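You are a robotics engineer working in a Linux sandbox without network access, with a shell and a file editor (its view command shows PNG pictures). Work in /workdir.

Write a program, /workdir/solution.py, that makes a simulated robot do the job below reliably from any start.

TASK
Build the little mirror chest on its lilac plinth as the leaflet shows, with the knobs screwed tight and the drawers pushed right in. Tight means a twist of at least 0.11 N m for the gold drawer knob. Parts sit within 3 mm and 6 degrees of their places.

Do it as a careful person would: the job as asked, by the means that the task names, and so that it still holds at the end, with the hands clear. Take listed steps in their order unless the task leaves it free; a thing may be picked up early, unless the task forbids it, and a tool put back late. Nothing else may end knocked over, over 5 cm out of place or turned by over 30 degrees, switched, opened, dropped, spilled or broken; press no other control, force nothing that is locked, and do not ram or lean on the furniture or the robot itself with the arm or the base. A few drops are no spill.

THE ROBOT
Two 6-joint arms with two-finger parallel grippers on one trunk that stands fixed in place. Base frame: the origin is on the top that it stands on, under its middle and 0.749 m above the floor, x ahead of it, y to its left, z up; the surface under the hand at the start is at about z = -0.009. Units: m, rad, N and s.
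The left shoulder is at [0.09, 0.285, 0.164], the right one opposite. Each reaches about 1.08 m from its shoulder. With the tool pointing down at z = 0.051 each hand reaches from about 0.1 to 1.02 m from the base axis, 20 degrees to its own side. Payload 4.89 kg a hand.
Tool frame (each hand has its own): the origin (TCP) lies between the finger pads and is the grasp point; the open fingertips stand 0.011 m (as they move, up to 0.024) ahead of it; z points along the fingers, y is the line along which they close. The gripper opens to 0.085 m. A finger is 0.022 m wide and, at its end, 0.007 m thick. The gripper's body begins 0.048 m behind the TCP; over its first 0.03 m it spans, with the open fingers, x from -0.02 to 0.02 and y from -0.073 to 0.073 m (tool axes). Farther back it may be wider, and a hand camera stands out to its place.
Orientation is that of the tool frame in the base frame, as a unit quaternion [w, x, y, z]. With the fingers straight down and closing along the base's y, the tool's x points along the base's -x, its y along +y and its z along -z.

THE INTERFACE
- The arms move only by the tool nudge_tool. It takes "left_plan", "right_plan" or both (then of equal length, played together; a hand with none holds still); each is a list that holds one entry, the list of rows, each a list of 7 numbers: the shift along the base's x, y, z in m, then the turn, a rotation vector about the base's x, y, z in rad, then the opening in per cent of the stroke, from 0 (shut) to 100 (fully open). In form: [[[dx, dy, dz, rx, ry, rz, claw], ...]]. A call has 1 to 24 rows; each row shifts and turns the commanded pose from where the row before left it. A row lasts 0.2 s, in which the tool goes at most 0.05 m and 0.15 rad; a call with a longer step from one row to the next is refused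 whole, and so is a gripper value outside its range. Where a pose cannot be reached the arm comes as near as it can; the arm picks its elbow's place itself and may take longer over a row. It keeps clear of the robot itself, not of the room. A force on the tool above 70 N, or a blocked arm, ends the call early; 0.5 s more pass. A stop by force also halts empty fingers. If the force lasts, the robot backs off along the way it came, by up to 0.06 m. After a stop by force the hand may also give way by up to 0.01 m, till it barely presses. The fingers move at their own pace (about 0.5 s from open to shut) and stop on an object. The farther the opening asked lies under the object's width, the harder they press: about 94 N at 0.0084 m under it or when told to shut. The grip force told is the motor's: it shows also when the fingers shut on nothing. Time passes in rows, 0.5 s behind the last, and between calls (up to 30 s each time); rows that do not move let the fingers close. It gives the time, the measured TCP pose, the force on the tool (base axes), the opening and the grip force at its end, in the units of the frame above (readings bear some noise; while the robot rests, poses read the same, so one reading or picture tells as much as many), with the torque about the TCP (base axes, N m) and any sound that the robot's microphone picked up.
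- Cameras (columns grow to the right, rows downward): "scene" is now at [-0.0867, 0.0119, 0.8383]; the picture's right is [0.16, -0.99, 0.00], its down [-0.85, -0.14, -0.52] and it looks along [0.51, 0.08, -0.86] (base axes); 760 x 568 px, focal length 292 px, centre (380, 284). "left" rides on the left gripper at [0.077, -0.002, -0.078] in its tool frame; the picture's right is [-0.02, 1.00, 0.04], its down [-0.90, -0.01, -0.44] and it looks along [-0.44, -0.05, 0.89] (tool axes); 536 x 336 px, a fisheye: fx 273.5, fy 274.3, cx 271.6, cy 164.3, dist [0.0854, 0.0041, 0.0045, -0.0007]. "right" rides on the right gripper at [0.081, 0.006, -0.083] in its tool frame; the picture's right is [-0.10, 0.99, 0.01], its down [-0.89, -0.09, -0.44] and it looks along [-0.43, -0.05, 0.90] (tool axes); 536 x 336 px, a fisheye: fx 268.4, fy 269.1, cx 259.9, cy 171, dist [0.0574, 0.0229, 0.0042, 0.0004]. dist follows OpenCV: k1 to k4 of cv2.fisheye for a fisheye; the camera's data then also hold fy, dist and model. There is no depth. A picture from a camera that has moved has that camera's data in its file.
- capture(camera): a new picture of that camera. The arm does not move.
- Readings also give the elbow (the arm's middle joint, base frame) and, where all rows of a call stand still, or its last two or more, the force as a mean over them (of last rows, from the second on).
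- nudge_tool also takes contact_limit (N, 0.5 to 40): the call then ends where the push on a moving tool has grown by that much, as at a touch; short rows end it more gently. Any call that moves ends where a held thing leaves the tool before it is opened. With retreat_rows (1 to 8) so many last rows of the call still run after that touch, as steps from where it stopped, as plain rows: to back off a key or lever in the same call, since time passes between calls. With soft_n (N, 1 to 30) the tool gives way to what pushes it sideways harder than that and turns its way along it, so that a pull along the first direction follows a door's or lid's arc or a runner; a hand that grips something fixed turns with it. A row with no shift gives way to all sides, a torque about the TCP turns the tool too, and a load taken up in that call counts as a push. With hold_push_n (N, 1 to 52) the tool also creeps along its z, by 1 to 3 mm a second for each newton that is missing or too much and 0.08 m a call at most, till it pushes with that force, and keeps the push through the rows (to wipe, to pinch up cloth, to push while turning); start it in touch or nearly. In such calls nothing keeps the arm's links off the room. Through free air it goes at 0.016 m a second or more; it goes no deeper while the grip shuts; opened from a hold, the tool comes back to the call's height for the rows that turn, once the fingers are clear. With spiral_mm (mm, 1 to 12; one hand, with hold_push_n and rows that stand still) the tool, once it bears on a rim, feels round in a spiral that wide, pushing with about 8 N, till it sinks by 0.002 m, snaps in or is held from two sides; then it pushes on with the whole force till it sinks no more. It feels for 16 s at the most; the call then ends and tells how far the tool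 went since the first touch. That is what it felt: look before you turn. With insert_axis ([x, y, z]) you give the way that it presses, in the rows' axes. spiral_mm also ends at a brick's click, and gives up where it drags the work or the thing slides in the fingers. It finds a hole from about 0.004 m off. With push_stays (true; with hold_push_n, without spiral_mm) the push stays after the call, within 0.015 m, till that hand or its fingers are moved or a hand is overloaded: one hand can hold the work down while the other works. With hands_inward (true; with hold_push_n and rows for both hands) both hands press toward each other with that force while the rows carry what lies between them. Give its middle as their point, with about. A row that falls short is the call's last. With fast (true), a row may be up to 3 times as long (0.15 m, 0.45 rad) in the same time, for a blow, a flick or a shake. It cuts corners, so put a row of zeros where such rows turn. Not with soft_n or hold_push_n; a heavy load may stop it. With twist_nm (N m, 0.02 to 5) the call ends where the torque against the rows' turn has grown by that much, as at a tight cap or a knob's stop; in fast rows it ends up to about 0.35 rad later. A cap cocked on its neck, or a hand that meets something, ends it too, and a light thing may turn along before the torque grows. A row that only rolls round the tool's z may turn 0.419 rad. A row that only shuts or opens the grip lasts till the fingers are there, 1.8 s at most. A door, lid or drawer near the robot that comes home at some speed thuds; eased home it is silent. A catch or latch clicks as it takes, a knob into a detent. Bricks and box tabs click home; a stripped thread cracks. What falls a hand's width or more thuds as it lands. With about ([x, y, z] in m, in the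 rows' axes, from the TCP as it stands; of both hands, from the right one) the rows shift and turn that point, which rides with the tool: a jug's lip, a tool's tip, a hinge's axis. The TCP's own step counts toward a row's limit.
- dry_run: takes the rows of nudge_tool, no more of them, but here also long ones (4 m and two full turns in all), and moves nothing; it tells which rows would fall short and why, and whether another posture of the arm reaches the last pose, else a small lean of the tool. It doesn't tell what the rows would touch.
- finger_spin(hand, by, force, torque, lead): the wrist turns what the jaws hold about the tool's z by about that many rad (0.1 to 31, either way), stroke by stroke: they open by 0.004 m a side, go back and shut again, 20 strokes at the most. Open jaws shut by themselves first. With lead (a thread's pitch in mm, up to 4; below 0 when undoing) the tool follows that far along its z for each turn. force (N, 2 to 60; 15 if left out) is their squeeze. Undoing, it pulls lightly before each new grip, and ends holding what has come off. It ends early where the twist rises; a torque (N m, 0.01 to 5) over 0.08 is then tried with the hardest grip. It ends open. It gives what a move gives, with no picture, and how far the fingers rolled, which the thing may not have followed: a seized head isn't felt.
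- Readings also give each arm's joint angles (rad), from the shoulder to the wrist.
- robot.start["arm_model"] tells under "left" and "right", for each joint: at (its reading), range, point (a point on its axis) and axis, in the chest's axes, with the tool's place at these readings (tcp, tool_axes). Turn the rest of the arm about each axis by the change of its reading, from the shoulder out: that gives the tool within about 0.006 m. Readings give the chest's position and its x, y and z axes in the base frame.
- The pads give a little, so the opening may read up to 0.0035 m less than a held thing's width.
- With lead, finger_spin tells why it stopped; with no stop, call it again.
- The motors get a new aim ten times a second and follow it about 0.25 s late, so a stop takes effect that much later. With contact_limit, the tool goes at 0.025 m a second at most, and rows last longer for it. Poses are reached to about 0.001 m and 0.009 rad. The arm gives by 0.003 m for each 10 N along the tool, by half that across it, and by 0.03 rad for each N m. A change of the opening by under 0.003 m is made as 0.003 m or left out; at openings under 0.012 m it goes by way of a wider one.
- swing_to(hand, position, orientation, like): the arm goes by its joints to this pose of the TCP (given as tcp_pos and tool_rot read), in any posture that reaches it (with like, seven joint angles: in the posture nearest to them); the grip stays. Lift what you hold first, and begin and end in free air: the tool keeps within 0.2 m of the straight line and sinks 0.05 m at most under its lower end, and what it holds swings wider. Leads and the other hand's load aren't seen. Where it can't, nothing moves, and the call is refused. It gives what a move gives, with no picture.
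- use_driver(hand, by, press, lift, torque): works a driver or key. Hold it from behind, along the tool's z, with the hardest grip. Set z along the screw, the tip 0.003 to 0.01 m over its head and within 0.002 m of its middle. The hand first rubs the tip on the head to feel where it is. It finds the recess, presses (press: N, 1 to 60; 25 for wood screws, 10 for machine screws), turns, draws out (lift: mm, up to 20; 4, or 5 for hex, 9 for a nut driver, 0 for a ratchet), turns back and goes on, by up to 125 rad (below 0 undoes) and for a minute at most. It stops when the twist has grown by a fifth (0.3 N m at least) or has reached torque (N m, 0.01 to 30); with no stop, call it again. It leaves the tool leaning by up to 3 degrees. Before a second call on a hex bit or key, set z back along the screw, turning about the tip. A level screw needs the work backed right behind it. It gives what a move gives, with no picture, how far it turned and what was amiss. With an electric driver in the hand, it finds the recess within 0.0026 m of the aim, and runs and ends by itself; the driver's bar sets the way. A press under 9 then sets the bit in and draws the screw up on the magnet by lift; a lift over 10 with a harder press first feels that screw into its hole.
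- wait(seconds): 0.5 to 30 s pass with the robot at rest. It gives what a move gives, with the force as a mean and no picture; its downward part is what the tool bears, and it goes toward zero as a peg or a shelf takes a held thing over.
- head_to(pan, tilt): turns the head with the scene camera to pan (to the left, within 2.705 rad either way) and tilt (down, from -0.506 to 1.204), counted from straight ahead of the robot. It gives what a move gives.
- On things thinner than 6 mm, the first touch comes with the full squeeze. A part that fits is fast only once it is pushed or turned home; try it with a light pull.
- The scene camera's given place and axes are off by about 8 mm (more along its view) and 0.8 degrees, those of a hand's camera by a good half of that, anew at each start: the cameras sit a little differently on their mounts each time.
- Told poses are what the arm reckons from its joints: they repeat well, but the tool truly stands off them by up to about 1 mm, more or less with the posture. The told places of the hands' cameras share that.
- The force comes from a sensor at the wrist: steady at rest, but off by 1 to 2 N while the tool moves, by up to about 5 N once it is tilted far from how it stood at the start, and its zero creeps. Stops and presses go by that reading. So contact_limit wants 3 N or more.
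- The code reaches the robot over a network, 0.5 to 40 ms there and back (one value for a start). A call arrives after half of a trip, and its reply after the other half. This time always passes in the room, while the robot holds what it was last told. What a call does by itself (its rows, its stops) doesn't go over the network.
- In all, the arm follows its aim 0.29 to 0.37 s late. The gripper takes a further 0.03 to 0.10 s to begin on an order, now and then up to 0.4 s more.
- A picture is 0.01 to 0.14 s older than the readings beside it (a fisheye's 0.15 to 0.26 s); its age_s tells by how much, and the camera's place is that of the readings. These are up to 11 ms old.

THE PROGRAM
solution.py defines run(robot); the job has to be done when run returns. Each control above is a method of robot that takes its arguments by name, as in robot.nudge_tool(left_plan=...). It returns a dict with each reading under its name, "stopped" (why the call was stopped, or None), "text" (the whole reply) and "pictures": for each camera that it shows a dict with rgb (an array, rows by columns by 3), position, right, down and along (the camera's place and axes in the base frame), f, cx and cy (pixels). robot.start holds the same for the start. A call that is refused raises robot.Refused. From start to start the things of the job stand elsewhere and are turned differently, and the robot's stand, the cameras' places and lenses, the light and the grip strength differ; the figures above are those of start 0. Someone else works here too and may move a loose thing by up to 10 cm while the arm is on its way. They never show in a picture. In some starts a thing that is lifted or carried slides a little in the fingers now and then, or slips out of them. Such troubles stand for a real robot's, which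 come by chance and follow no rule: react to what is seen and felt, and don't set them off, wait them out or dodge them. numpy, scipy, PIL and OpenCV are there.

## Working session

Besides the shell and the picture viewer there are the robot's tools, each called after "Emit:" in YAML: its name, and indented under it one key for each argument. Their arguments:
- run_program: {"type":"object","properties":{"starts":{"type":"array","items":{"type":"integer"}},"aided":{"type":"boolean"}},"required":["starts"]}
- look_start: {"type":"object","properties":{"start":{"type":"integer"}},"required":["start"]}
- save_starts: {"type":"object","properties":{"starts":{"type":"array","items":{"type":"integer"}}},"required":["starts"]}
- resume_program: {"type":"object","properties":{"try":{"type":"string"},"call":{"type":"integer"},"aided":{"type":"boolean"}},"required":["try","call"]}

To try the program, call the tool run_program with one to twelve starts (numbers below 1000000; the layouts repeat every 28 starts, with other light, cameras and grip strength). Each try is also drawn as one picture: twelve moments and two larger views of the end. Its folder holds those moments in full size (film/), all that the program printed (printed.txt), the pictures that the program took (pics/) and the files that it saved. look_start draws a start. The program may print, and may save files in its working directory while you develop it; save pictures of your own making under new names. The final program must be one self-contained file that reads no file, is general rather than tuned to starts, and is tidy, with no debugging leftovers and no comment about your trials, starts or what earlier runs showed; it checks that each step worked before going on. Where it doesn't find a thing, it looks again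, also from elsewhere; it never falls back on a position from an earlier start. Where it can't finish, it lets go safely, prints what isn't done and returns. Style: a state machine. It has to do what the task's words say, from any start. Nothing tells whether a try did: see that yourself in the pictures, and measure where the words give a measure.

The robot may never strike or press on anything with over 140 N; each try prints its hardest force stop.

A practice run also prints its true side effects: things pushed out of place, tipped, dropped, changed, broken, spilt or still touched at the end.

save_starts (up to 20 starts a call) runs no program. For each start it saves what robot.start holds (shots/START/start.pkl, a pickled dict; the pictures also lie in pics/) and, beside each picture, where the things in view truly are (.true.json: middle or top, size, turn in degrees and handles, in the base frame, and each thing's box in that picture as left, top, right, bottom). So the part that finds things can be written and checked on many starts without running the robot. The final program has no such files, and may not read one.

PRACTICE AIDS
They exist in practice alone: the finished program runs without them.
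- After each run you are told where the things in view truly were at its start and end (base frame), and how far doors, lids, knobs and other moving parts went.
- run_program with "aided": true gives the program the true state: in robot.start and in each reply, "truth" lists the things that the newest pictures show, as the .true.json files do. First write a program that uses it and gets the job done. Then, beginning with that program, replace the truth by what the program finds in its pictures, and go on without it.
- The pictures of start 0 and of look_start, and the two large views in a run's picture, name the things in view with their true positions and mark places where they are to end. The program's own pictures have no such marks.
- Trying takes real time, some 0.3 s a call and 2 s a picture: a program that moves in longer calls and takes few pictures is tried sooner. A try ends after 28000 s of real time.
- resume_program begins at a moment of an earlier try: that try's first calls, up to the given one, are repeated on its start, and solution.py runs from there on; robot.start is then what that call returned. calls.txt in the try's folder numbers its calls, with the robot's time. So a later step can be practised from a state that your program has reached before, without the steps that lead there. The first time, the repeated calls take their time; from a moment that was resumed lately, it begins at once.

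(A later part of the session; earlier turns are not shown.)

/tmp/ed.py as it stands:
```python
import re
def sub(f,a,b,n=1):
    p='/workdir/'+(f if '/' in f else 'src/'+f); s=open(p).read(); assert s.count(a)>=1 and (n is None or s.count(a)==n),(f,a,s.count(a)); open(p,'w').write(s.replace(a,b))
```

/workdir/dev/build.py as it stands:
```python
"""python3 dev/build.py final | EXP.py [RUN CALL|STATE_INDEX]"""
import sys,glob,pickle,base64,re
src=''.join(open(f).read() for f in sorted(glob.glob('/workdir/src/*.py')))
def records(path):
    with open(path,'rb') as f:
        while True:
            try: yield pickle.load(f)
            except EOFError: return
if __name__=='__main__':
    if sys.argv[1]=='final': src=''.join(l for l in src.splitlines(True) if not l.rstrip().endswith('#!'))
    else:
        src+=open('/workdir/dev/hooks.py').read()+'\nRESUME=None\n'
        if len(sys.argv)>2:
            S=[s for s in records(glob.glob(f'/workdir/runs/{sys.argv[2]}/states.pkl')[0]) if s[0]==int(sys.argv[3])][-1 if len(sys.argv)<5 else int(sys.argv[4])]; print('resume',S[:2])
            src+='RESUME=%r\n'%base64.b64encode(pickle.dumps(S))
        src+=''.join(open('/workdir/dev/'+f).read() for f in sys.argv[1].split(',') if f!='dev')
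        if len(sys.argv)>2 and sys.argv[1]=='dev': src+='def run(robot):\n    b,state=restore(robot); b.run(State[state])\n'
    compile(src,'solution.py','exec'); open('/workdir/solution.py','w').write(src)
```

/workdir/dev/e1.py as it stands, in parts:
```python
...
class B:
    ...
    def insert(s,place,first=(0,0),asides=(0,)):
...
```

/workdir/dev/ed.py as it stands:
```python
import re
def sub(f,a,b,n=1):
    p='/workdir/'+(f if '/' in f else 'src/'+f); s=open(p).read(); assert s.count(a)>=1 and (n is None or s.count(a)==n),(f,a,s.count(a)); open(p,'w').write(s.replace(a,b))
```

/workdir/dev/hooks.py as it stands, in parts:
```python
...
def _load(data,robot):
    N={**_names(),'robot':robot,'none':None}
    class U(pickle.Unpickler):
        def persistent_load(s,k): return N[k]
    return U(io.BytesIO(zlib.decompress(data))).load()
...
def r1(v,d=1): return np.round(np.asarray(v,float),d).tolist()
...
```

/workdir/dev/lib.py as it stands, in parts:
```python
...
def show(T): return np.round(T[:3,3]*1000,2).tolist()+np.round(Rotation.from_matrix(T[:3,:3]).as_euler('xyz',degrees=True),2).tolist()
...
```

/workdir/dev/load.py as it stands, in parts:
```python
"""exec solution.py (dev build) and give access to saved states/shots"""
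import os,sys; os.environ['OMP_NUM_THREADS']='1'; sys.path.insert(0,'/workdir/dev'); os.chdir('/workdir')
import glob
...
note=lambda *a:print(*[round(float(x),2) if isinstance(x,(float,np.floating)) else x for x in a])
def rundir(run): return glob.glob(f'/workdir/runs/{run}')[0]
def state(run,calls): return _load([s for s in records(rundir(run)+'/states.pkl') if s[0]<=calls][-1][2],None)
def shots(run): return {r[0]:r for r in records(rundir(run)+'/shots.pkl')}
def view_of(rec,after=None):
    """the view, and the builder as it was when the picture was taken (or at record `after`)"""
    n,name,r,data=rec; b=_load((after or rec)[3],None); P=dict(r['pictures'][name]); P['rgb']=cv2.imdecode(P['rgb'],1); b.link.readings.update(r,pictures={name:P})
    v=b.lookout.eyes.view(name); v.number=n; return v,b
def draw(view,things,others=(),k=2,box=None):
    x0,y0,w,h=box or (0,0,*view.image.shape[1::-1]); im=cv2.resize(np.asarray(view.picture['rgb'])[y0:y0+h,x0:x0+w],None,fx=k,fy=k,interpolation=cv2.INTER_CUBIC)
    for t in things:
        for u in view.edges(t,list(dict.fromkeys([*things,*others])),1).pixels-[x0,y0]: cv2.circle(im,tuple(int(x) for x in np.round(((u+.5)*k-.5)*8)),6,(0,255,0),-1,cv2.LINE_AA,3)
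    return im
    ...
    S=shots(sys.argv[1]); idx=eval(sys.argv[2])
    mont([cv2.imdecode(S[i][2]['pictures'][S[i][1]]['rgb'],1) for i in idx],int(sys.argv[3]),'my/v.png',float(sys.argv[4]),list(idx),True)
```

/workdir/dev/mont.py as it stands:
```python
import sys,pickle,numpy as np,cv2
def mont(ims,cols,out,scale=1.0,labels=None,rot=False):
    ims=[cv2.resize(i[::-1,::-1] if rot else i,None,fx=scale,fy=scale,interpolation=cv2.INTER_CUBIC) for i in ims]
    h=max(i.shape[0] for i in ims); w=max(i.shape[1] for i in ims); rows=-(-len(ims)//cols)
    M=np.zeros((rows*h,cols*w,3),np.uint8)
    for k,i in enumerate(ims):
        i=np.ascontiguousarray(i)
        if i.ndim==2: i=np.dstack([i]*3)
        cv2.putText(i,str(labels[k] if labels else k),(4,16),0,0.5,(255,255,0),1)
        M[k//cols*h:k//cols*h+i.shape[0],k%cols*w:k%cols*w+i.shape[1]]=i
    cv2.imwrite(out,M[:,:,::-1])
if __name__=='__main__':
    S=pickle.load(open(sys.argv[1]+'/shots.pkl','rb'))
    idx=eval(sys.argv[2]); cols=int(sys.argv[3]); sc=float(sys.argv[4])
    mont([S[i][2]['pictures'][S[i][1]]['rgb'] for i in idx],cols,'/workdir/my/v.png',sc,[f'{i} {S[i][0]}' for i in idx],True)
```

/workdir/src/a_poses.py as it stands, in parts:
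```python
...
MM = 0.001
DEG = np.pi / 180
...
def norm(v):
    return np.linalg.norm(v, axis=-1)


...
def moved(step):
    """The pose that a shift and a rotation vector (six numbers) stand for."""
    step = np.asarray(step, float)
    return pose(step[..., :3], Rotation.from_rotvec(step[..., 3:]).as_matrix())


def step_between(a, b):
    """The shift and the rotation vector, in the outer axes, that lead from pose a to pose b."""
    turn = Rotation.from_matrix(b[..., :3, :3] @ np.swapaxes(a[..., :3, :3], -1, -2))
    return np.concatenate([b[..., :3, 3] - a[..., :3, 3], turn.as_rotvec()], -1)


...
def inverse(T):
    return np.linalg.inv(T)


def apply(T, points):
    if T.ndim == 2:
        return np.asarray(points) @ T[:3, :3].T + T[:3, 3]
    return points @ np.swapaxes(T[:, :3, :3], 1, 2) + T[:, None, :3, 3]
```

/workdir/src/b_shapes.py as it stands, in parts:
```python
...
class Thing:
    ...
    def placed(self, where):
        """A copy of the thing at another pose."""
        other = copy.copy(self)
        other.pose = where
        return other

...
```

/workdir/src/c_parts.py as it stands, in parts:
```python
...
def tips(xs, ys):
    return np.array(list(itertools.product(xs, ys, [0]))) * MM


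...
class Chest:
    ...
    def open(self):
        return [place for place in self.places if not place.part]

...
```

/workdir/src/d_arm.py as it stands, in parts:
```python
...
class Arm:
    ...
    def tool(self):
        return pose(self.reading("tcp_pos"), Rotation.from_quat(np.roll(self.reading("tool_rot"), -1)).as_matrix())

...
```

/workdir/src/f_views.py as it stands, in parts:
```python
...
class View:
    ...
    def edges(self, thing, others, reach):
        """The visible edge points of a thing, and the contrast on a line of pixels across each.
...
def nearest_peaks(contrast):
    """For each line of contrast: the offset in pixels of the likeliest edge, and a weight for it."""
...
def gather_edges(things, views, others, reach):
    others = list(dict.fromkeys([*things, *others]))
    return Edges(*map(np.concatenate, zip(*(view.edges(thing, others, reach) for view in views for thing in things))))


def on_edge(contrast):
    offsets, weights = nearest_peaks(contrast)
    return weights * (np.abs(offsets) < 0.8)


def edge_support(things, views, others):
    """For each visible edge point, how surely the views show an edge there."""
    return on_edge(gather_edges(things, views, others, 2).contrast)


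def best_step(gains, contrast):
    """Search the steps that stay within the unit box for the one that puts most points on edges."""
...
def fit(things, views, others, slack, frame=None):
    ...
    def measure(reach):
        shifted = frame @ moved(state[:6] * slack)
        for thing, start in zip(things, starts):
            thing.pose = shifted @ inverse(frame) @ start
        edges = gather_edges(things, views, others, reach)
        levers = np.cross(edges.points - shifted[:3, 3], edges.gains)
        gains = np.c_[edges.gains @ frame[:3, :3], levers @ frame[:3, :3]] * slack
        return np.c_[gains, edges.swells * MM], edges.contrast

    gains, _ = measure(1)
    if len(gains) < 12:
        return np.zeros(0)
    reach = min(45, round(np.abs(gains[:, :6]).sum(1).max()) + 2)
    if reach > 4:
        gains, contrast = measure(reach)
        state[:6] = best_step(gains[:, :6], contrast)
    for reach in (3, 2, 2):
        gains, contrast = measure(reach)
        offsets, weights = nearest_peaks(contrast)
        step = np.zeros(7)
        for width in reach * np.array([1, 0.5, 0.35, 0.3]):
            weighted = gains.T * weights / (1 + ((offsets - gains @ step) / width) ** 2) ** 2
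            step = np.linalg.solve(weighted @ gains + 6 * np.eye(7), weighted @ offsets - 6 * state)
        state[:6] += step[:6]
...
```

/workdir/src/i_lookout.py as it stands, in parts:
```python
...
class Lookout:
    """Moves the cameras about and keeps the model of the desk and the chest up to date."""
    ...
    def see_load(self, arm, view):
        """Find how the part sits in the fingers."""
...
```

```bash
cd /workdir && ls runs | grep -v fake | tr '\n' ' '; for r in 019 020; do echo; echo "--- $r"; grep -v "said" runs/${r}_*/log.txt | tail -42 | cut -c1-150; done
```

```text
003_start2 004_start2 005_start23 006_start2 007_start2 008_start2 009_start2 010_start2 011_start2 011_start5 013_start10 013_start15 013_start16 013_start22 013_start25 013_start3 014_start15 014_start16 014_start23 014_start3 015_start3 016_start3 017_start23 018_start23 019_start23 020_start23 021_start23 022_start13 022_start23 022_start4 023_start13 023_start23 023_start4 024_start13 024_start23 024_start4 
--- 019
  460 #352 0 grip 19.6 1.4 [0.1, 0.3, 0.1] [-0.01, 0.01, -0.03] end 40.1 False [-0.2, -0.1, -0.4] [-0.03, 0.01, 0.05] drift [2.5, -6.1, -1.0] [0.67, 0
  461 #354 [([1.4, -11.8, 38.3], 90)] [([0.9, -57.6, 38.3], 90)] [([1.3, -0.7, 74.5], 0)]
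  471 #359 1 grip 19.6 1.4 [0.0, 0.1, 0.0] [0.03, -0.0, 0.0] end 40.1 False [-0.1, -0.2, 0.0] [0.04, -0.01, -0.01] drift [1.8, -6.1, -1.3] [0.62, 0.04
  482 #364 2 grip 19.6 3.9 [0.3, -0.1, -0.1] [-0.0, 0.02, -0.02] end 39.8 False [-0.1, -0.0, 0.1] [0.0, -0.0, 0.0] drift [2.3, -6.5, -2.0] [0.62, 0.01
  492 #369 3 grip 19.2 2.6 [-0.2, 0.3, -0.0] [0.0, -0.02, 0.01] end 39.5 False [0.1, -0.5, 0.3] [0.08, -0.02, -0.02] drift [1.9, -5.6, -1.2] [0.61, 0.
  503 #374 4 grip 19.6 1.5 [-0.0, 0.0, -0.1] [-0.02, -0.02, 0.01] end 39.8 False [0.2, -0.3, 0.2] [0.05, 0.01, -0.02] drift [1.4, -5.3, -2.0] [0.49, -
  504 #376 [([0.8, -9.8, 38.3], 90)] [([-0.0, -54.5, 38.3], 90)] [([1.3, -0.7, 74.5], 0)]
  515 #381 5 grip 19.6 4.4 [-0.1, 0.1, -0.2] [-0.03, -0.0, -0.02] end 39.8 False [0.6, -0.1, -0.1] [-0.02, 0.04, -0.0] drift [2.5, -6.4, -1.9] [0.61, 
  525 #386 6 grip 19.2 2.5 [-0.1, 0.1, 0.0] [-0.02, -0.01, -0.01] end 39.7 False [0.0, -0.3, 0.1] [0.02, -0.03, 0.02] drift [2.3, -5.5, -1.7] [0.54, 0
  536 #391 7 grip 19.6 1.3 [0.3, -0.2, 0.2] [0.04, 0.05, -0.03] end 39.7 False [0.4, -0.0, 0.1] [0.01, -0.0, 0.01] drift [2.3, -5.5, -1.4] [0.55, 0.09
  546 #396 8 grip 19.6 3.8 [-0.2, 0.1, -0.3] [-0.02, -0.05, 0.01] end 39.4 False [-0.1, -0.1, -0.1] [0.01, -0.01, -0.0] drift [2.5, -5.7, -1.7] [0.55,
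  547 #398 [([1.2, -7.4, 38.3], 90)] [([0.4, -52.2, 38.3], 90)] [([1.3, -0.7, 74.5], 0)]
  557 #403 9 grip 19.2 2.0 [-0.6, 0.5, -0.1] [-0.04, -0.08, 0.03] end 39.4 False [0.4, -0.1, -0.0] [-0.0, 0.05, -0.02] drift [1.9, -6.5, -1.4] [0.69, 
  568 #408 10 grip 19.6 1.5 [0.2, -0.0, -0.1] [-0.01, 0.01, -0.03] end 39.1 False [0.2, -0.1, 0.4] [0.02, 0.03, 0.0] drift [2.6, -6.0, -2.1] [0.58, 0.
  578 #413 11 grip 19.6 3.3 [0.0, -0.1, 0.1] [0.01, 0.0, 0.01] end 39.1 False [1.2, -0.2, 0.4] [-0.04, 0.08, -0.03] drift [1.6, -6.0, -1.3] [0.65, -0.
  588 #418 12 grip 19.2 3.1 [0.2, -0.0, -0.2] [-0.02, 0.0, -0.03] end 39.2 False [1.2, 0.3, 2.5] [-0.04, 0.03, 0.04] drift [2.0, -5.7, -1.7] [0.6, 0.0
  589 #420 [([0.8, -6.4, 38.3], 90)] [([-0.2, -50.2, 38.3], 90)] [([1.3, -0.7, 74.5], 0)]
  600 #425 13 grip 19.2 0.5 [-0.0, 0.0, -0.1] [-0.01, -0.02, -0.01] end 39.2 False [-0.1, -0.3, 0.1] [0.04, -0.02, 0.01] drift [2.4, -5.5, -1.7] [0.55
  610 #430 14 grip 19.2 2.7 [0.2, -0.2, 0.2] [0.05, 0.01, -0.0] end 39.3 False [1.2, -0.5, 2.8] [0.01, 0.08, 0.01] drift [2.2, -5.7, -1.5] [0.59, 0.08
  621 #435 15 grip 19.2 1.1 [0.2, -0.3, -0.1] [0.03, 0.02, -0.0] end 39.0 False [-0.0, 0.3, 0.2] [-0.01, 0.02, 0.02] drift [2.2, -6.6, -1.5] [0.67, 0.
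  631 #440 16 grip 19.2 2.9 [-0.3, 0.0, 0.1] [0.06, -0.02, 0.05] end 38.9 False [0.9, -0.1, 2.5] [-0.05, 0.03, 0.05] drift [2.4, -6.9, -1.5] [0.73, 0.
  632 #442 [([0.8, -6.4, 38.3], 90)] [([-0.6, -49.1, 38.3], 90)] [([1.3, -0.7, 74.5], 0)]
  643 #447 17 grip 18.8 1.1 [0.2, -0.1, 0.2] [0.04, 0.02, 0.0] end 38.9 False [1.2, -0.2, 0.2] [0.02, 0.05, -0.02] drift [1.6, -6.3, -1.7] [0.63, -0.0
  653 #452 18 grip 19.2 2.5 [0.1, 0.2, 0.3] [-0.01, 0.03, -0.01] end 38.9 False [1.1, 0.2, 0.8] [0.01, 0.06, -0.0] drift [1.8, -5.9, -1.7] [0.61, -0.0
  663 #457 19 grip 18.8 1.0 [-0.1, -0.3, 0.1] [0.05, -0.0, 0.02] end 38.6 False [1.9, -0.2, -0.2] [-0.02, 0.03, 0.02] drift [1.8, -5.9, -1.1] [0.67, -
  674 #462 20 grip 18.8 0.3 [-0.4, 0.1, -0.2] [-0.01, -0.06, 0.02] end 38.5 False [0.9, -0.0, 0.0] [0.02, 0.04, -0.04] drift [1.5, -5.7, -2.0] [0.54, 
  674 #464 [([1.2, -7.4, 38.3], 90)] [([-0.6, -49.1, 38.3], 90)] [([1.3, -0.7, 74.5], 0)]
  685 #469 21 grip 19.2 0.5 [0.2, -0.0, -0.1] [-0.01, 0.03, -0.02] end 38.4 False [1.7, -0.1, 0.3] [0.03, 0.01, -0.01] drift [2.3, -6.1, -1.8] [0.63, 
  685 #469 == snug

--- 020
  688 #471 grip 19.2 37.7
  690 #473 grip 8.0 28.0 0.0
  691 #474 grip -2.0 19.2 18.4
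  692 #475 grip 8.0 28.4 0.2
  693 #476 grip -3.0 19.2 16.9
  694 #477 grip 8.0 27.2 0.1
  696 #478 grip -4.0 19.6 17.8
  697 #479 grip 8.0 27.2 0.1
  698 #480 grip -6.0 19.6 21.5
  725 #498 base [-0.41, -0.35, -0.31, -0.28, -0.17, -0.14, -0.14, -0.09, -0.08, -0.13, -0.12, -0.08, -0.18, -0.18, -0.25, -0.25, -0.27]
  748 #516 0 19.2 T [0.0, 0.01, -0.02, 0.05, -0.02, -0.01, 0.05, 0.05, -0.03, 0.05, 0.05, -0.05, 0.13, 0.03, 0.1, 0.04, 0.07] Fy [0.0, 1.0, -1.0, 0.0,
  749 #518 [([-0.3, -13.5, 38.3], 89)] [([0.3, -55.6, 38.3], 89)] [([0.3, -1.0, 74.5], 0)] [-0.8, -0.3, 18.5]
  754 #520 == s0
  777 #538 1 19.6 T [-0.02, 0.05, 0.03, 0.1, -0.03, -0.03, 0.05, 0.07, -0.05, 0.08, 0.06, -0.05, 0.11, 0.09, 0.11, 0.03, 0.04] Fy [-1.0, 1.0, -0.0, 0.
  778 #540 [([0.7, -13.1, 38.3], 90)] [([-0.0, -54.5, 38.3], 90)] [([0.3, -1.0, 74.5], 0)] [-0.7, -0.3, 18.6]
  782 #542 == s1
  806 #560 2 19.6 T [0.04, 0.01, 0.08, 0.05, -0.02, 0.05, 0.03, 0.0, 0.04, 0.07, 0.08, 0.01, 0.06, 0.05, 0.09, 0.1, 0.11] Fy [-0.0, 1.0, -0.0, 1.0, 1.
  806 #562 [([0.7, -13.1, 38.3], 90)] [([-0.0, -54.5, 38.3], 90)] [([0.3, -1.0, 74.5], 0)] [-0.7, -0.4, 18.5]
  811 #564 == s2
  834 #582 3 19.6 T [-0.0, 0.08, 0.04, 0.11, 0.08, 0.16, 0.15, 0.68, 0.71, 0.87, 0.58, 0.48, 0.65, 0.67, 0.79, 0.71, 0.7] Fy [-0.0, 1.0, 1.0, 1.0, 3.0
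  835 #584 [([0.7, -13.1, 39.4], 90)] [([1.0, -54.2, 39.4], 90)] [([0.3, -1.0, 75.6], 1)] [0.5, 0.6, 18.0]
  840 #586 == s3
```

```bash
cd /workdir && awk '/Seating post/{f=1} f' runs/024_start23/log.txt | grep -v "== \|TOUCH\| chest \| host " | cut -c7-130; for s in 4 13; do echo "--- $s"; awk '/Seating pane/{f=1} f' runs/024_start$s/log.txt | grep -v "== \|TOUCH\| chest \|seated? .*\(wall\|top\|knob\|drawer\)" | cut -c7-120 | head -42; done
```

```text
#945 plan Seating post right 3.23 tilt 0.0
#949   part post 0.92 138 0.92 [0.2, -0.2, 0.0, -0.1, 0.0, -0.3]
#955   grip 14.8 15.0 [0.2, 0.7, 0.5]
#959   load 0.78 [-0.0, 0.2, -0.4, 0.4, 0.0, -0.0]
#964   load 0.78 [0.3, -0.2, -0.1, -0.1, -0.1, -0.0]
#964   lined up 0 [0.0, 0.0] [[0.3, 0.2, 1.0], [0.3, 0.2, 1.0]]
#966   pushed [0.2, 0.8, 10.7, 0.0, -0.2, -0.2] [0.2, -0.1, 1.1]
#968   pushed [0.3, 0.9, 10.6, 0.0, -0.2, -0.2] [0.2, -0.4, 1.4]
#969    said: the right tool went since the first touch: [0.0002, 0.0, -0.0098] | stopped in row 3 (right hand): it sank and
#969   spiral [0.1, 0.1, 0.9, -0.3, -0.0, -0.2] [0.6, 0.4, 1.5]
#971   pushed [0.3, 0.2, 0.9, -0.3, -0.1, -0.2] [0.7, 0.7, 0.7]
#975   seated? post 1 0.9 0.4 0.1 [0.2, 0.4, 0.1, -0.1, 0.1, -0.0]
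#975 plan Seating post right 3.22 tilt 0.0
#979   part post 0.81 138 0.81 [0.1, 0.6, -0.0, 0.2, -0.0, -0.4]
#985   grip 15.2 15.0 [0.3, 0.8, 0.4]
#989   load 0.68 [-0.1, -0.1, -0.3, 0.2, 0.0, 0.1]
#993   load 0.6 [0.3, 0.3, 0.0, 0.1, -0.0, 0.0]
#995   lined up 2 [0.0, 0.0] [[-0.0, -0.2, 0.6], [-0.0, -0.2, 0.6]]
#997   pushed [0.2, -0.1, 1.0, -0.6, -0.5, -0.0] [0.6, 0.1, 0.8]
#1001   seated? post 1 0.71 0.2 0.1 [0.2, 0.1, 0.1, 0.1, 0.0, -0.0]
#1001 plan Seating pane right 3.22 tilt 0.0
#1005   part pane 0.81 139 0.81 [-0.4, 0.4, -0.0, 0.2, 0.0, 0.5]
#1011   grip 4.8 4.7 [0.9, 0.7, 0.7]
#1015   load 0.71 [0.1, -0.1, -0.0, -0.0, 0.1, -0.0]
#1020   load 0.64 [-0.3, 0.1, -0.1, -0.1, -0.1, 0.2]
#1024   lined up 3 [0.0, 0.0] [[-0.2, 0.5, 0.4], [-0.2, 0.3, 0.7]]
#1027   pushed [0.1, 0.5, 0.1, 0.2, -0.2, -0.2] [1.0, -0.1, 1.3]
#1031   seated? pane 1 0.8 0.1 -0.0 [-0.0, -0.1, -0.0, 0.0, 0.0, -0.0]
#1031 plan Seating rail right 3.48 tilt 0.0
#1035   part rail 0.89 122 0.89 [0.5, 0.2, -0.1, 0.0, 0.0, -0.1]
#1041   grip 16.8 16.9 [0.8, 0.4, -0.1]
#1045   load 0.87 [-0.1, 0.3, -0.1, 0.0, 0.1, 0.1]
#1050   load 0.9 [-0.0, 0.0, -0.1, 0.0, 0.1, 0.0]
#1052   lined up 2 [0.0, 0.0] [[-0.1, -0.1, -0.3], [-0.1, 0.2, -0.3]]
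#1054   pushed [-0.2, 0.4, -0.3, -0.1, 0.4, 0.1] [0.3, 0.5, 3.3]
#1058   seated? rail 1 0.91 0.3 -0.2 [-0.1, 0.1, -0.2, -0.0, 0.1, 0.2]
#1067   seated? long wall 3 0.0 0.4 0.0 [-0.0, 0.1, 0.0, -0.0, 0.0, -0.2]
#1067   seated? short wall 3 0.83 0.4 0.0 [-0.2, 0.3, 0.0, 0.0, -0.0, 0.1]
#1067   seated? short wall 3 0.86 0.4 -0.0 [-0.3, -0.0, -0.0, 0.0, -0.0, 0.1]
#1067   seated? short wall 3 0.86 0.6 0.0 [0.4, 0.4, 0.0, 0.0, 0.0, 0.2]
#1067   seated? short wall 3 0.82 0.1 0.0 [-0.0, 0.1, 0.0, 0.0, -0.0, -0.0]
#1067   seated? top 3 0.81 0.4 -0.2 [-0.1, 0.4, -0.3, -0.0, -0.0, 0.0]
#1067   seated? drawer 3 0.74 0.3 3.6 [-0.2, 0.1, 3.4, 0.2, 0.3, -0.2]
#1067   seated? drawer 3 0.97 0.0 0.5 [-0.0, -0.0, 0.4, 0.0, 0.0, 0.0]
#1067   seated? drawer 3 0.84 1.7 3.8 [1.7, 0.1, 3.3, 0.2, -1.3, -0.1]
#1067   seated? knob 3 0.82 0.4 3.7 [0.4, -0.0, 3.7, 1.4, -0.3, -0.0]
#1067   seated? knob 3 0.84 0.2 0.8 [0.0, -0.2, 0.8, 0.1, -0.1, -0.0]
#1067   seated? knob 3 0.78 0.8 3.1 [-0.0, -0.8, 3.1, 0.1, -0.1, -0.0]
#1067   seated? post 3 0.79 0.3 0.1 [0.1, 0.3, 0.1, -0.0, 0.1, -0.0]
#1067   seated? post 3 0.85 0.1 0.0 [0.1, 0.1, 0.0, -0.1, -0.1, -0.2]
#1067   seated? pane 3 0.0 0.0 0.0 [-0.0, 0.0, 0.0, 0.0, -0.0, 0.0]
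#1067   seated? rail 3 0.89 0.2 0.2 [-0.1, 0.1, 0.1, -0.1, -0.0, 0.0]
#1067 plan Pushing drawer left 3.0 tilt 45.0
#1079   seated? drawer 1 0.9 0.1 -0.0 [0.1, 0.0, -0.1, 0.0, -0.0, 0.0]
#1079 plan Pushing drawer left 1.97 tilt 45.0
#1090   seated? drawer 1 0.95 0.2 -0.1 [0.1, 0.1, -0.2, 0.0, 0.0, -0.0]
#1099   seated? long wall 3 0.0 0.4 0.0 [-0.0, 0.1, 0.0, -0.0, 0.0, -0.2]
#1099   seated? short wall 3 0.84 0.3 0.0 [-0.2, 0.0, 0.0, 0.0, 0.0, -0.1]
#1099   seated? short wall 3 0.75 1.5 0.0 [1.1, 0.9, -0.0, 0.0, 0.0, 0.3]
#1099   seated? short wall 3 0.81 0.5 0.0 [0.5, -0.0, -0.0, 0.0, 0.0, 0.1]
#1099   seated? short wall 3 0.8 0.2 0.0 [0.1, -0.2, -0.0, 0.0, 0.0, 0.0]
#1099   seated? top 3 0.72 0.7 -0.4 [-0.2, 0.4, -0.4, -0.0, -0.0, 0.1]
#1099   seated? drawer 3 0.93 0.3 0.0 [0.3, 0.0, -0.0, 0.0, 0.0, -0.0]
#1099   seated? drawer 3 0.96 0.0 0.4 [0.0, 0.0, 0.4, 0.0, -0.1, -0.0]
#1099   seated? drawer 3 0.83 0.3 0.1 [0.3, 0.0, 0.0, 0.0, -0.1, 0.0]
#1099   seated? knob 3 0.72 0.8 0.4 [0.3, -0.7, 0.4, 0.1, -0.0, 0.0]
#1099   seated? knob 3 0.73 0.5 0.7 [-0.1, -0.5, 0.7, 0.1, -0.0, -0.0]
#1099   seated? knob 3 0.78 0.6 0.1 [0.1, -0.5, 0.1, 0.1, -0.1, -0.0]
#1099   seated? post 3 0.95 0.8 0.0 [0.1, 0.8, 0.0, 0.0, -0.1, -0.1]
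#1099   seated? post 3 0.79 0.0 0.0 [-0.0, 0.0, 0.0, 0.0, 0.1, -0.1]
#1099   seated? pane 3 0.0 0.0 -0.0 [-0.0, 0.0, -0.0, -0.0, 0.0, -0.0]
#1099   seated? rail 3 0.87 0.5 0.6 [-0.3, 0.3, 0.4, -0.1, -0.2, 0.1]
--- 4
#1009 plan Seating pane right 3.39 tilt 0.0
#1012   part pane 0.82 119 0.81 [0.2, -0.3, -0.0, 0.1, -0.0, 0.1]
#1016   grip 4.8 4.7 [-0.5, 0.4, 1.0]
#1020   load 0.37 [0.5, 0.5, -0.0, -0.1, 0.1, -0.0]
#1020 TROUBLE the pane has shifted too far in the fingers
#1024   load 0.48 [-0.0, -0.0, 1.3, -0.1, 0.6, 0.1]
#1024   host [0.1, -0.0, 0.0, -0.0, -0.0, 0.0]
#1024   host [0.0, 0.0, -0.0, 0.0, 0.0, 0.0]
#1028   load 0.49 [0.2, 0.1, 0.3, -0.1, -1.1, 0.1]
#1029   lined up 1 [0.0, 0.0] [[-0.1, -0.3, -0.7], [-0.0, -0.1, 0.0]]
#1032   pushed [0.5, -0.1, -1.0, 0.5, -0.6, 0.1] [0.0, 0.2, 1.6]
#1036   seated? pane 1 0.87 0.5 0.0 [-0.0, -0.5, -0.0, 0.1, 0.0, -0.0]
#1036 plan Seating rail left 3.37 tilt 0.0
#1040   part rail 0.93 122 0.93 [0.0, 0.2, -0.0, 0.0, -0.0, -0.1]
#1045   grip 16.8 17.0 [-0.5, 0.6, 2.0]
#1049   load 0.87 [0.5, -0.1, -0.0, 0.1, 0.0, -0.0]
#1049   host [-0.0, -0.1, -0.0, -0.0, 0.0, 0.0]
#1049   host [-0.0, 0.0, 0.0, -0.0, 0.0, 0.0]
#1053   load 0.81 [-0.1, 0.4, 0.2, -0.0, 0.1, 0.1]
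#1054   lined up 1 [0.0, 0.0] [[-0.0, -0.0, -0.3], [0.1, -0.4, -0.4]]
#1056   pushed [0.6, -0.6, 0.6, 0.6, 0.1, -0.2] [-0.3, 0.7, 2.3]
#1060   seated? rail 1 0.83 0.6 0.1 [0.1, -0.5, 0.1, -0.0, -0.0, 0.1]
#1069   seated? post 3 0.78 0.4 0.3 [-0.3, -0.3, 0.3, 0.1, -0.1, -0.2]
#1069   seated? post 3 0.74 0.3 0.0 [-0.2, -0.2, -0.0, 0.0, 0.0, -0.1]
#1069   seated? pane 3 0.0 0.0 0.0 [0.0, -0.0, 0.0, -0.0, -0.0, -0.0]
#1069   seated? rail 3 0.81 0.3 -0.0 [0.1, -0.1, -0.0, 0.1, 0.0, 0.2]
--- 13
#1028 plan Seating pane right 3.23 tilt 0.0
#1032   part pane 0.61 139 0.6 [-0.8, -0.2, -0.0, -0.1, 0.0, -0.0]
#1037   grip 4.8 4.7 [-0.3, 0.3, 0.2]
#1041   load 0.8 [-0.5, -0.3, -1.1, -0.2, -2.7, -0.1]
#1041   host [0.0, 0.0, 0.0, -0.0, -0.0, -0.0]
#1041   host [-0.0, 0.0, 0.0, 0.0, -0.0, -0.0]
#1046   load 0.65 [-0.6, 0.0, 0.5, -0.1, -0.4, 0.1]
#1047   lined up 1 [0.0, 0.0] [[0.1, 0.2, -0.6], [0.1, 0.3, -0.3]]
#1049   pushed [-0.3, 1.0, 71.8, 0.2, 0.1, 0.2] [0.2, 0.1, 1.0]
#1051   pushed [-1.3, 1.0, 71.6, 0.1, 0.3, 0.3] [-0.4, -0.1, 1.5]
#1055   load 0.67 [-0.8, 0.1, 0.7, 0.1, -1.3, 0.1]
#1056   lined up 1 [0.0, 0.8] [[0.3, -0.2, 1.0], [0.3, 0.1, 0.7]]
#1058   pushed [-0.4, 1.4, 69.6, -0.2, 0.5, 0.2] [0.4, -0.3, 0.6]
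#1060   pushed [-1.2, 1.6, 69.4, -0.4, 0.7, 0.2] [0.1, -0.1, 1.7]
#1064   load 0.66 [0.7, -0.1, -0.6, 0.0, 1.0, -0.1]
#1065   lined up 1 [0.0, -0.8] [[0.1, -0.0, -0.1], [0.1, -0.4, 0.1]]
#1067   pushed [-0.8, -1.0, 70.9, 0.1, 0.4, -0.3] [-0.4, -0.1, 0.6]
#1069   pushed [-0.7, -0.8, 70.7, 0.5, 0.5, -0.1] [0.3, -0.4, 1.4]
#1073   load 0.68 [-0.1, -0.1, -0.1, -0.1, 0.1, 0.0]
#1076   lined up 3 [0.9, 0.0] [[0.0, 0.3, -0.1], [0.0, 0.1, -0.5]]
#1078   pushed [0.9, 0.2, 71.2, -0.1, 0.5, -0.1] [-0.6, 0.2, 1.8]
#1080   pushed [-0.2, 0.4, 70.8, -0.0, 0.8, -0.1] [0.5, -0.5, 1.4]
#1084   load 0.67 [0.0, 0.2, 0.0, -0.0, -0.0, 0.1]
#1088   lined up 3 [-0.9, 0.0] [[0.6, 0.2, -0.3], [0.6, -0.2, -0.7]]
#1090   pushed [-1.2, 0.8, 70.9, 0.1, 0.6, -0.2] [0.2, -0.4, 0.5]
#1092   pushed [-1.5, 0.6, 70.8, -0.1, 0.7, -0.2] [0.0, -0.9, 1.4]
#1096   load 0.68 [0.0, -0.1, -0.0, -0.0, 0.1, -0.1]
#1098   lined up 2 [1.7, 0.4] [[-0.1, -0.0, -0.4], [-0.1, 0.0, -0.5]]
#1100   pushed [1.1, -0.1, 71.3, 0.7, 0.4, 0.0] [0.1, 0.1, 0.8]
#1102   pushed [0.5, 0.8, 71.2, 1.1, 0.6, -0.3] [0.0, -0.1, 2.0]
#1106   load 0.59 [-0.1, -0.0, -0.0, -0.0, 0.1, 0.1]
#1107   lined up 1 [-1.7, -0.4] [[0.3, -0.0, 0.8], [0.3, 0.3, 0.5]]
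#1109   pushed [-1.8, -0.2, 71.5, -0.7, 0.2, 0.2] [-0.2, -0.6, 1.6]
#1111   pushed [-2.4, 0.5, 71.1, -0.7, 1.0, 0.3] [0.0, -0.5, 1.0]
#1113 TROUBLE the pane does not go into its place
#1117   load 0.72 [-0.1, -0.2, 0.0, -0.0, 0.0, 0.3]
#1117   host [0.0, 0.0, -0.0, -0.0, 0.0, 0.1]
#1117   host [0.0, 0.0, -0.0, -0.0, 0.0, 0.0]
#1121   load 0.72 [0.2, 0.2, 0.3, 0.0, -0.1, 0.1]
#1121   lined up 0 [0.0, 0.0] [[0.1, 0.3, 1.4], [0.1, -0.0, 1.2]]
#1123   pushed [-0.4, 0.7, 71.1, -0.2, 0.3, -0.2] [-0.2, -0.5, 1.0]
#1125   pushed [-0.6, 0.8, 71.1, 0.1, 0.3, -0.2] [0.0, -0.4, 1.5]
```

```bash
cd /workdir && awk '/Seating pane/{f++} f>1' runs/024_start13/log.txt | grep -v "== \|TOUCH\| chest \| host \|seated? .*\(wall\|top\|post\)" | cut -c7-120 | head -24;  grep -B3 -A12 "short wall has shifted" runs/024_start4/log.txt | grep -v "== \|TOUCH\| chest \| host " | cut -c7-120 | head -20; cat > dev/show.py <<'E'
"""python3 dev/show.py cols scale RUN:SHOT[:x,y,w,h] ... draws the load (as fitted afterwards) or the chest"""
import sys; sys.path.insert(0,'/workdir/dev')
from load import *
ims=[]
for a in sys.argv[3:]:
    run,n,*bx=a.split(':'); S=shots(run); ns=sorted(S); n=int(n); v,b=view_of(S[n]); nxt=_load(S[ns[min(ns.index(n)+1,len(ns)-1)]][3],None); T=[]
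    for arm,arm2 in zip(b.desk.arms,nxt.desk.arms):
        if arm.load: T.append(arm.load.placed(arm.tool@arm2.hold))
    others=[t for t in b.desk.things if all(t is not arm.load for arm in b.desk.arms)]
    if os.environ.get('ALL'): T+=others
    if os.environ.get('NONE'): T=[]
    ims.append(draw(v,T,others,int(sys.argv[2]),eval(bx[0]) if bx else None))
mont(ims,int(sys.argv[1]),'my/v.png',1,[a.split(':')[1] for a in sys.argv[3:]],True)
E
python3 dev/show.py 3 2 024_start13:1041:140,0,260,336 024_start13:1046:140,0,260,336 024_start4:1020:140,0,260,336
```

```text
#1202 plan Seating pane left 3.29 tilt 0.0
#1206   part pane 0.67 139 0.67 [0.3, -0.2, -0.0, -0.0, 0.0, 0.2]
#1211   grip 4.8 4.7 [-1.1, 1.8, 0.3]
#1215   load 0.84 [-0.9, -0.4, -1.1, -0.3, -2.9, 0.5]
#1219   load 0.76 [0.3, -0.0, 0.4, -0.2, -0.1, 0.2]
#1219   lined up 0 [0.0, 0.0] [[0.1, 0.1, 0.8], [-0.0, -0.1, 1.1]]
#1221   pushed [0.5, 0.5, 72.2, 0.2, -0.2, -0.3] [-0.7, 1.4, 0.5]
#1223   pushed [-0.1, 0.7, 71.8, 0.4, 0.2, -0.3] [-0.3, 1.4, 1.8]
#1227   load 0.73 [0.2, -0.0, 0.1, 0.0, -0.0, 0.0]
#1227   lined up 0 [0.0, 0.8] [[-0.2, 0.1, 0.4], [-0.3, -0.2, 0.4]]
#1229   pushed [-0.3, 1.2, 71.6, 0.3, 0.2, -0.2] [-0.3, 1.7, 1.9]
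#1231   pushed [-1.2, 1.2, 71.2, 0.2, 0.7, -0.2] [-0.5, 1.5, 2.2]
#1235   load 0.69 [0.0, -0.2, 0.0, -0.0, -0.0, -0.0]
#1238   lined up 3 [0.0, -0.8] [[0.1, -0.0, -0.2], [0.0, -0.1, -0.2]]
#1240   pushed [0.0, -0.5, 71.3, 0.6, 0.3, -0.2] [-0.3, 2.2, 0.5]
#1242   pushed [-0.2, -0.0, 71.3, 0.7, 0.3, -0.1] [-1.1, 2.1, 2.8]
#1246   load 0.76 [0.2, 0.1, 0.1, 0.0, -0.0, 0.2]
#1249   lined up 3 [0.9, 0.0] [[0.2, 0.0, -0.7], [0.1, -0.1, -0.1]]
#1252   pushed [2.3, -0.1, 1.9, 0.2, -0.6, -0.2] [0.0, 0.1, 1.6]
#1254   pushed [2.4, -0.2, 2.2, 0.2, -0.7, -0.4] [0.1, -0.9, 1.8]
#1258   seated? pane 1 0.9 0.8 -0.0 [0.0, 0.6, -0.0, -0.1, 0.0, -0.2]
#1258 plan Seating rail right 3.64 tilt 0.0
#1262   part rail 0.97 123 0.96 [-0.7, -0.4, 0.0, -0.0, 0.0, -0.1]
#1266   grip 16.8 17.0 [-0.6, -0.4, 0.5]
#136   grip 6.8 6.6 [0.0, 0.1, 0.5]
#140   load 0.22 [-0.5, -0.1, -0.2, -0.0, 0.1, 0.0]
#140 TROUBLE the short wall has shifted too far in the fingers
#144   load 0.19 [-0.4, 0.0, -0.2, -0.0, 0.2, 0.0]
#144 TROUBLE the short wall has shifted too far in the fingers
#148   set down [0.2, 0.1, 0.1, -0.2, -0.1, 0.2]
#152   part short wall 0.85 127 0.84 [0.6, 0.0, -0.0, -0.0, -0.0, 0.2]
#152 plan Seating short wall left 4.82 tilt 15.0
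#156   part short wall 0.9 135 0.9 [-0.5, 0.5, -0.0, -0.0, -0.0, -0.2]
#163   grip 6.8 6.6 [-0.8, 1.0, 1.8]
#167   load 0.81 [0.2, 0.3, 0.1, 0.1, 0.2, 0.2]Traceback (most recent call last):
  File "/workdir/dev/show.py", line 6, in <module>
    run,n,*bx=a.split(':'); S=shots(run); ns=sorted(S); n=int(n); v,b=view_of(S[n]); nxt=_load(S[ns[min(ns.index(n)+1,len(ns)-1)]][3],None); T=[]
                                                                                         ^^^^^
NameError: name '_load' is not defined. Did you mean: 'float'?
```

View /workdir/my/v.png

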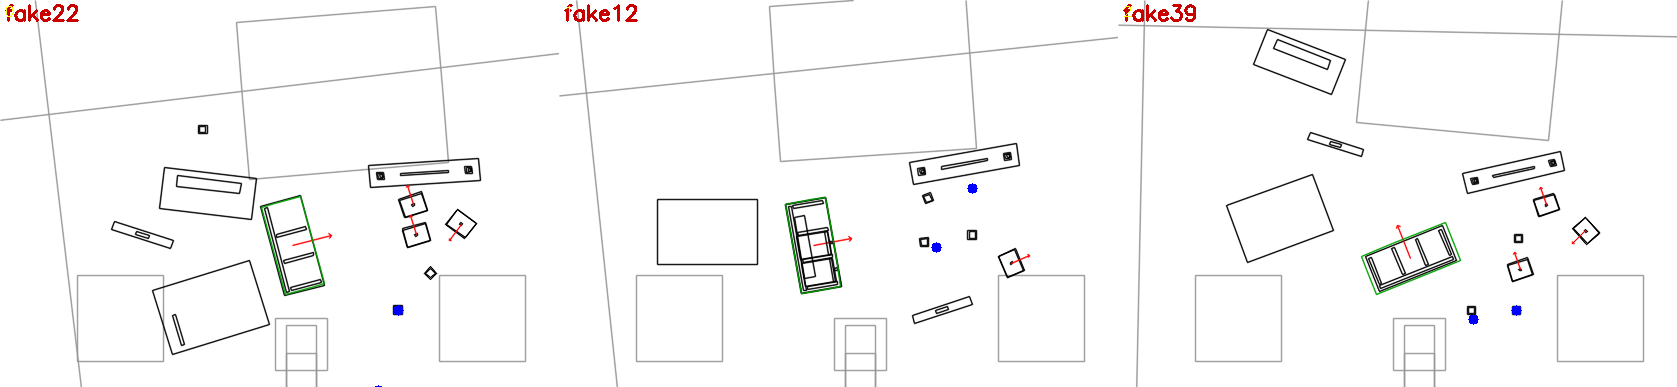

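```bash
cd /workdir && echo 'unpack=_load' > /tmp/x && sed -i 's/^def rundir/unpack=_load\ndef rundir/' dev/load.py && sed -i 's/_load(/unpack(/' dev/show.py && python3 dev/show.py 4 2 024_start13:1041:170,0,200,336 024_start13:1046:170,0,200,336 024_start4:1020:170,0,200,336 024_start4:140:170,0,200,336
```

```text
(no output)
```

View /workdir/my/v.png

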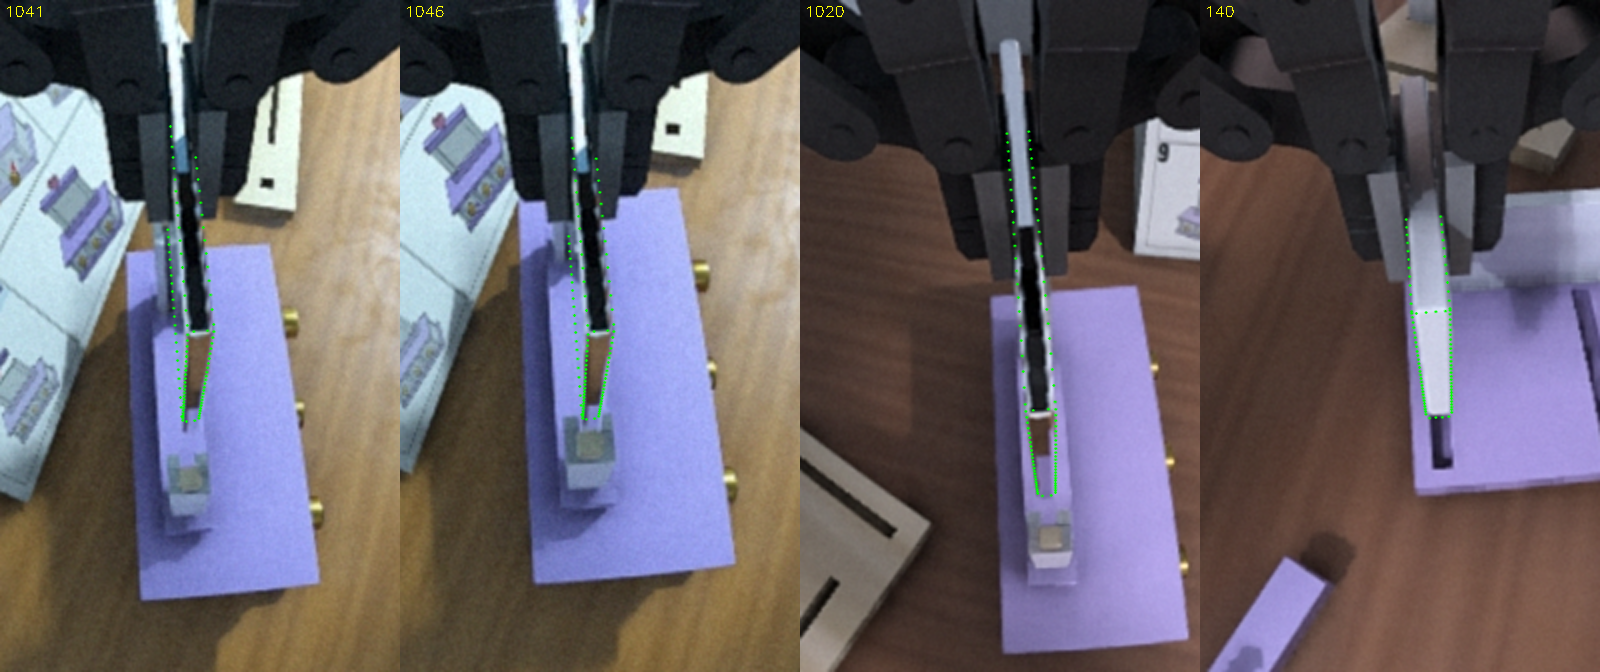

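```bash
cd /workdir && cat > dev/t_load.py <<'E'
"""replay in-hand fits from the planned hold, plain and after a false slip"""
import sys; sys.path.insert(0,'/workdir/dev')
from load import *
import load
out={}; rng=np.random.default_rng(1)
for run in [d.split('/')[-1] for a in sys.argv[1:] for d in sorted(glob.glob('/workdir/runs/'+a))]:
    S=shots(run); L=[l.split() for l in open(rundir(run)+'/log.txt')]; first=[]; fresh=False
    for w in L:
        if w[2]=='grip': fresh=True
        if w[2]=='load' and fresh: first.append(int(w[1][1:])); fresh=False
    for n in first:
        v,b=view_of(S[n]); j=b.job; arm=j.arm; res=[]
        if v.camera is not b.lookout.eyes.cameras[arm.side]: continue
        for slip in (np.zeros(6),rng.choice([-1,1],6)*[.003,0,.003,0,5*DEG,0]):
            arm.hold=moved(slip)@j.plan.hold; arm.load.pose=arm.tool@arm.hold; sc=[]; load.note=lambda *a:sc.append(a[1]); v.held={}
            try: b.lookout.see_load(arm,[v] if 'views' in Lookout.see_load.__code__.co_varnames else v)
            except Trouble: pass
            T=inverse(arm.tool)@arm.load.pose; tip=arm.load.kind.tips.mean(0)
            res.append([sc[0],*(apply(T,tip)-apply(j.plan.hold,tip))/MM,step_between(j.plan.hold,T)[4]/DEG])
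        out.setdefault(j.part.kind.name,[]).append(res)
for k,r in out.items():
    r=np.array(r); print('%-10s n=%d score min %.2f med %.2f'%(k,len(r),r[:,0,0].min(),np.median(r[:,0,0])),'mean',r1(r[:,0,1:].mean(0)),'sd',r1(r[:,0,1:].std(0)),'| slip rms',r1(np.sqrt((r[:,1,1:]**2).mean(0))),r1(r[:,1,0].min(),2))
E
python3 dev/t_load.py '024_*' '023_*'; cat > /tmp/a.py <<'E'
import sys; sys.path.insert(0,'/workdir/dev')
from ed import sub
sub('f_views.py','''def on_edge(contrast):
    offsets, weights = nearest_peaks(contrast)
    return weights * (np.abs(offsets) < 0.8)
''','''def on_edge(edges):
    offsets, weights = nearest_peaks(edges.contrast)
    return weights * (np.abs(offsets) < np.maximum(0.8, 0.5 * MM * norm(edges.gains)))
''')
sub('f_views.py','''on_edge(gather_edges(things, views, others, 2).contrast)''','''on_edge(gather_edges(things, views, others, 2))''')
sub('f_views.py','''        return np.c_[gains, edges.swells * MM], edges.contrast
''','''        return np.c_[gains, edges.swells * MM], edges
''')
sub('f_views.py','''        gains, contrast = measure(reach)
        state[:6] = best_step(gains[:, :6], contrast)''','''        gains, edges = measure(reach)
        state[:6] = best_step(gains[:, :6], edges.contrast)''')
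sub('f_views.py','''        gains, contrast = measure(reach)
        offsets, weights = nearest_peaks(contrast)''','''        gains, edges = measure(reach)
        offsets, weights = nearest_peaks(edges.contrast)''')
E
python3 /tmp/a.py; echo; python3 dev/t_load.py '024_*' '023_*'
```

```text
long wall  n=6 score min 0.76 med 0.82 mean [-0.5, -0.0, -0.0, -0.0] sd [0.6, 0.1, 0.0, 0.2] | slip rms [4.6, 0.1, 2.6, 4.1] 0.61
short wall n=25 score min 0.19 med 0.79 mean [0.0, 0.1, -0.1, 0.2] sd [0.4, 0.2, 0.2, 0.3] | slip rms [3.0, 0.3, 2.8, 3.1] 0.61
top        n=17 score min 0.83 med 0.91 mean [-0.2, -0.0, -0.3, 0.1] sd [0.4, 0.2, 0.4, 0.2] | slip rms [0.5, 0.2, 0.8, 0.2] 0.83
drawer     n=9 score min 0.69 med 0.76 mean [-0.0, -0.0, 0.1, -0.1] sd [0.4, 0.2, 0.3, 0.2] | slip rms [1.6, 0.2, 1.4, 1.9] 0.7
knob       n=9 score min 0.67 med 0.70 mean [0.4, -0.1, -0.2, 1.0] sd [1.4, 0.2, 0.9, 2.9] | slip rms [2.0, 0.2, 2.1, 5.2] 0.61
post       n=6 score min 0.71 med 0.74 mean [-0.6, -0.1, 0.5, 0.2] sd [0.6, 0.3, 1.0, 0.4] | slip rms [1.6, 0.3, 2.5, 1.4] 0.71
pane       n=4 score min 0.41 med 0.69 mean [0.1, 0.1, 0.0, -0.0] sd [0.2, 0.2, 0.1, 0.1] | slip rms [7.3, 0.3, 3.1, 5.0] 0.44
rail       n=3 score min 0.86 med 0.87 mean [0.1, 0.1, 0.0, 0.1] sd [0.2, 0.2, 0.1, 0.1] | slip rms [0.4, 0.1, 1.7, 0.8] 0.54

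long wall  n=6 score min 0.85 med 0.89 mean [-0.5, -0.0, -0.0, -0.0] sd [0.6, 0.1, 0.0, 0.2] | slip rms [6.1, 0.1, 2.8, 4.6] 0.72
short wall n=25 score min 0.78 med 0.89 mean [-0.0, 0.1, -0.1, 0.1] sd [0.4, 0.2, 0.2, 0.2] | slip rms [3.4, 0.3, 2.9, 4.1] 0.73
top        n=17 score min 0.85 med 0.92 mean [-0.2, -0.0, -0.3, 0.1] sd [0.4, 0.2, 0.4, 0.2] | slip rms [0.5, 0.2, 0.7, 0.4] 0.79
drawer     n=9 score min 0.76 med 0.80 mean [-0.0, -0.0, 0.1, -0.1] sd [0.4, 0.2, 0.3, 0.2] | slip rms [1.8, 0.2, 1.4, 2.5] 0.73
knob       n=9 score min 0.73 med 0.79 mean [-0.2, -0.1, 0.0, -0.4] sd [0.5, 0.2, 0.5, 1.1] | slip rms [2.3, 0.2, 2.4, 5.1] 0.72
post       n=6 score min 0.76 med 0.84 mean [-0.3, -0.1, -0.1, -0.0] sd [0.5, 0.3, 0.2, 0.2] | slip rms [3.8, 0.2, 1.6, 1.9] 0.73
pane       n=4 score min 0.74 med 0.79 mean [0.1, 0.1, 0.0, -0.0] sd [0.2, 0.2, 0.1, 0.1] | slip rms [7.0, 0.3, 3.4, 4.9] 0.55
rail       n=3 score min 0.87 med 0.90 mean [0.1, 0.1, 0.0, 0.1] sd [0.2, 0.2, 0.1, 0.1] | slip rms [0.8, 0.1, 2.4, 0.8] 0.8
```

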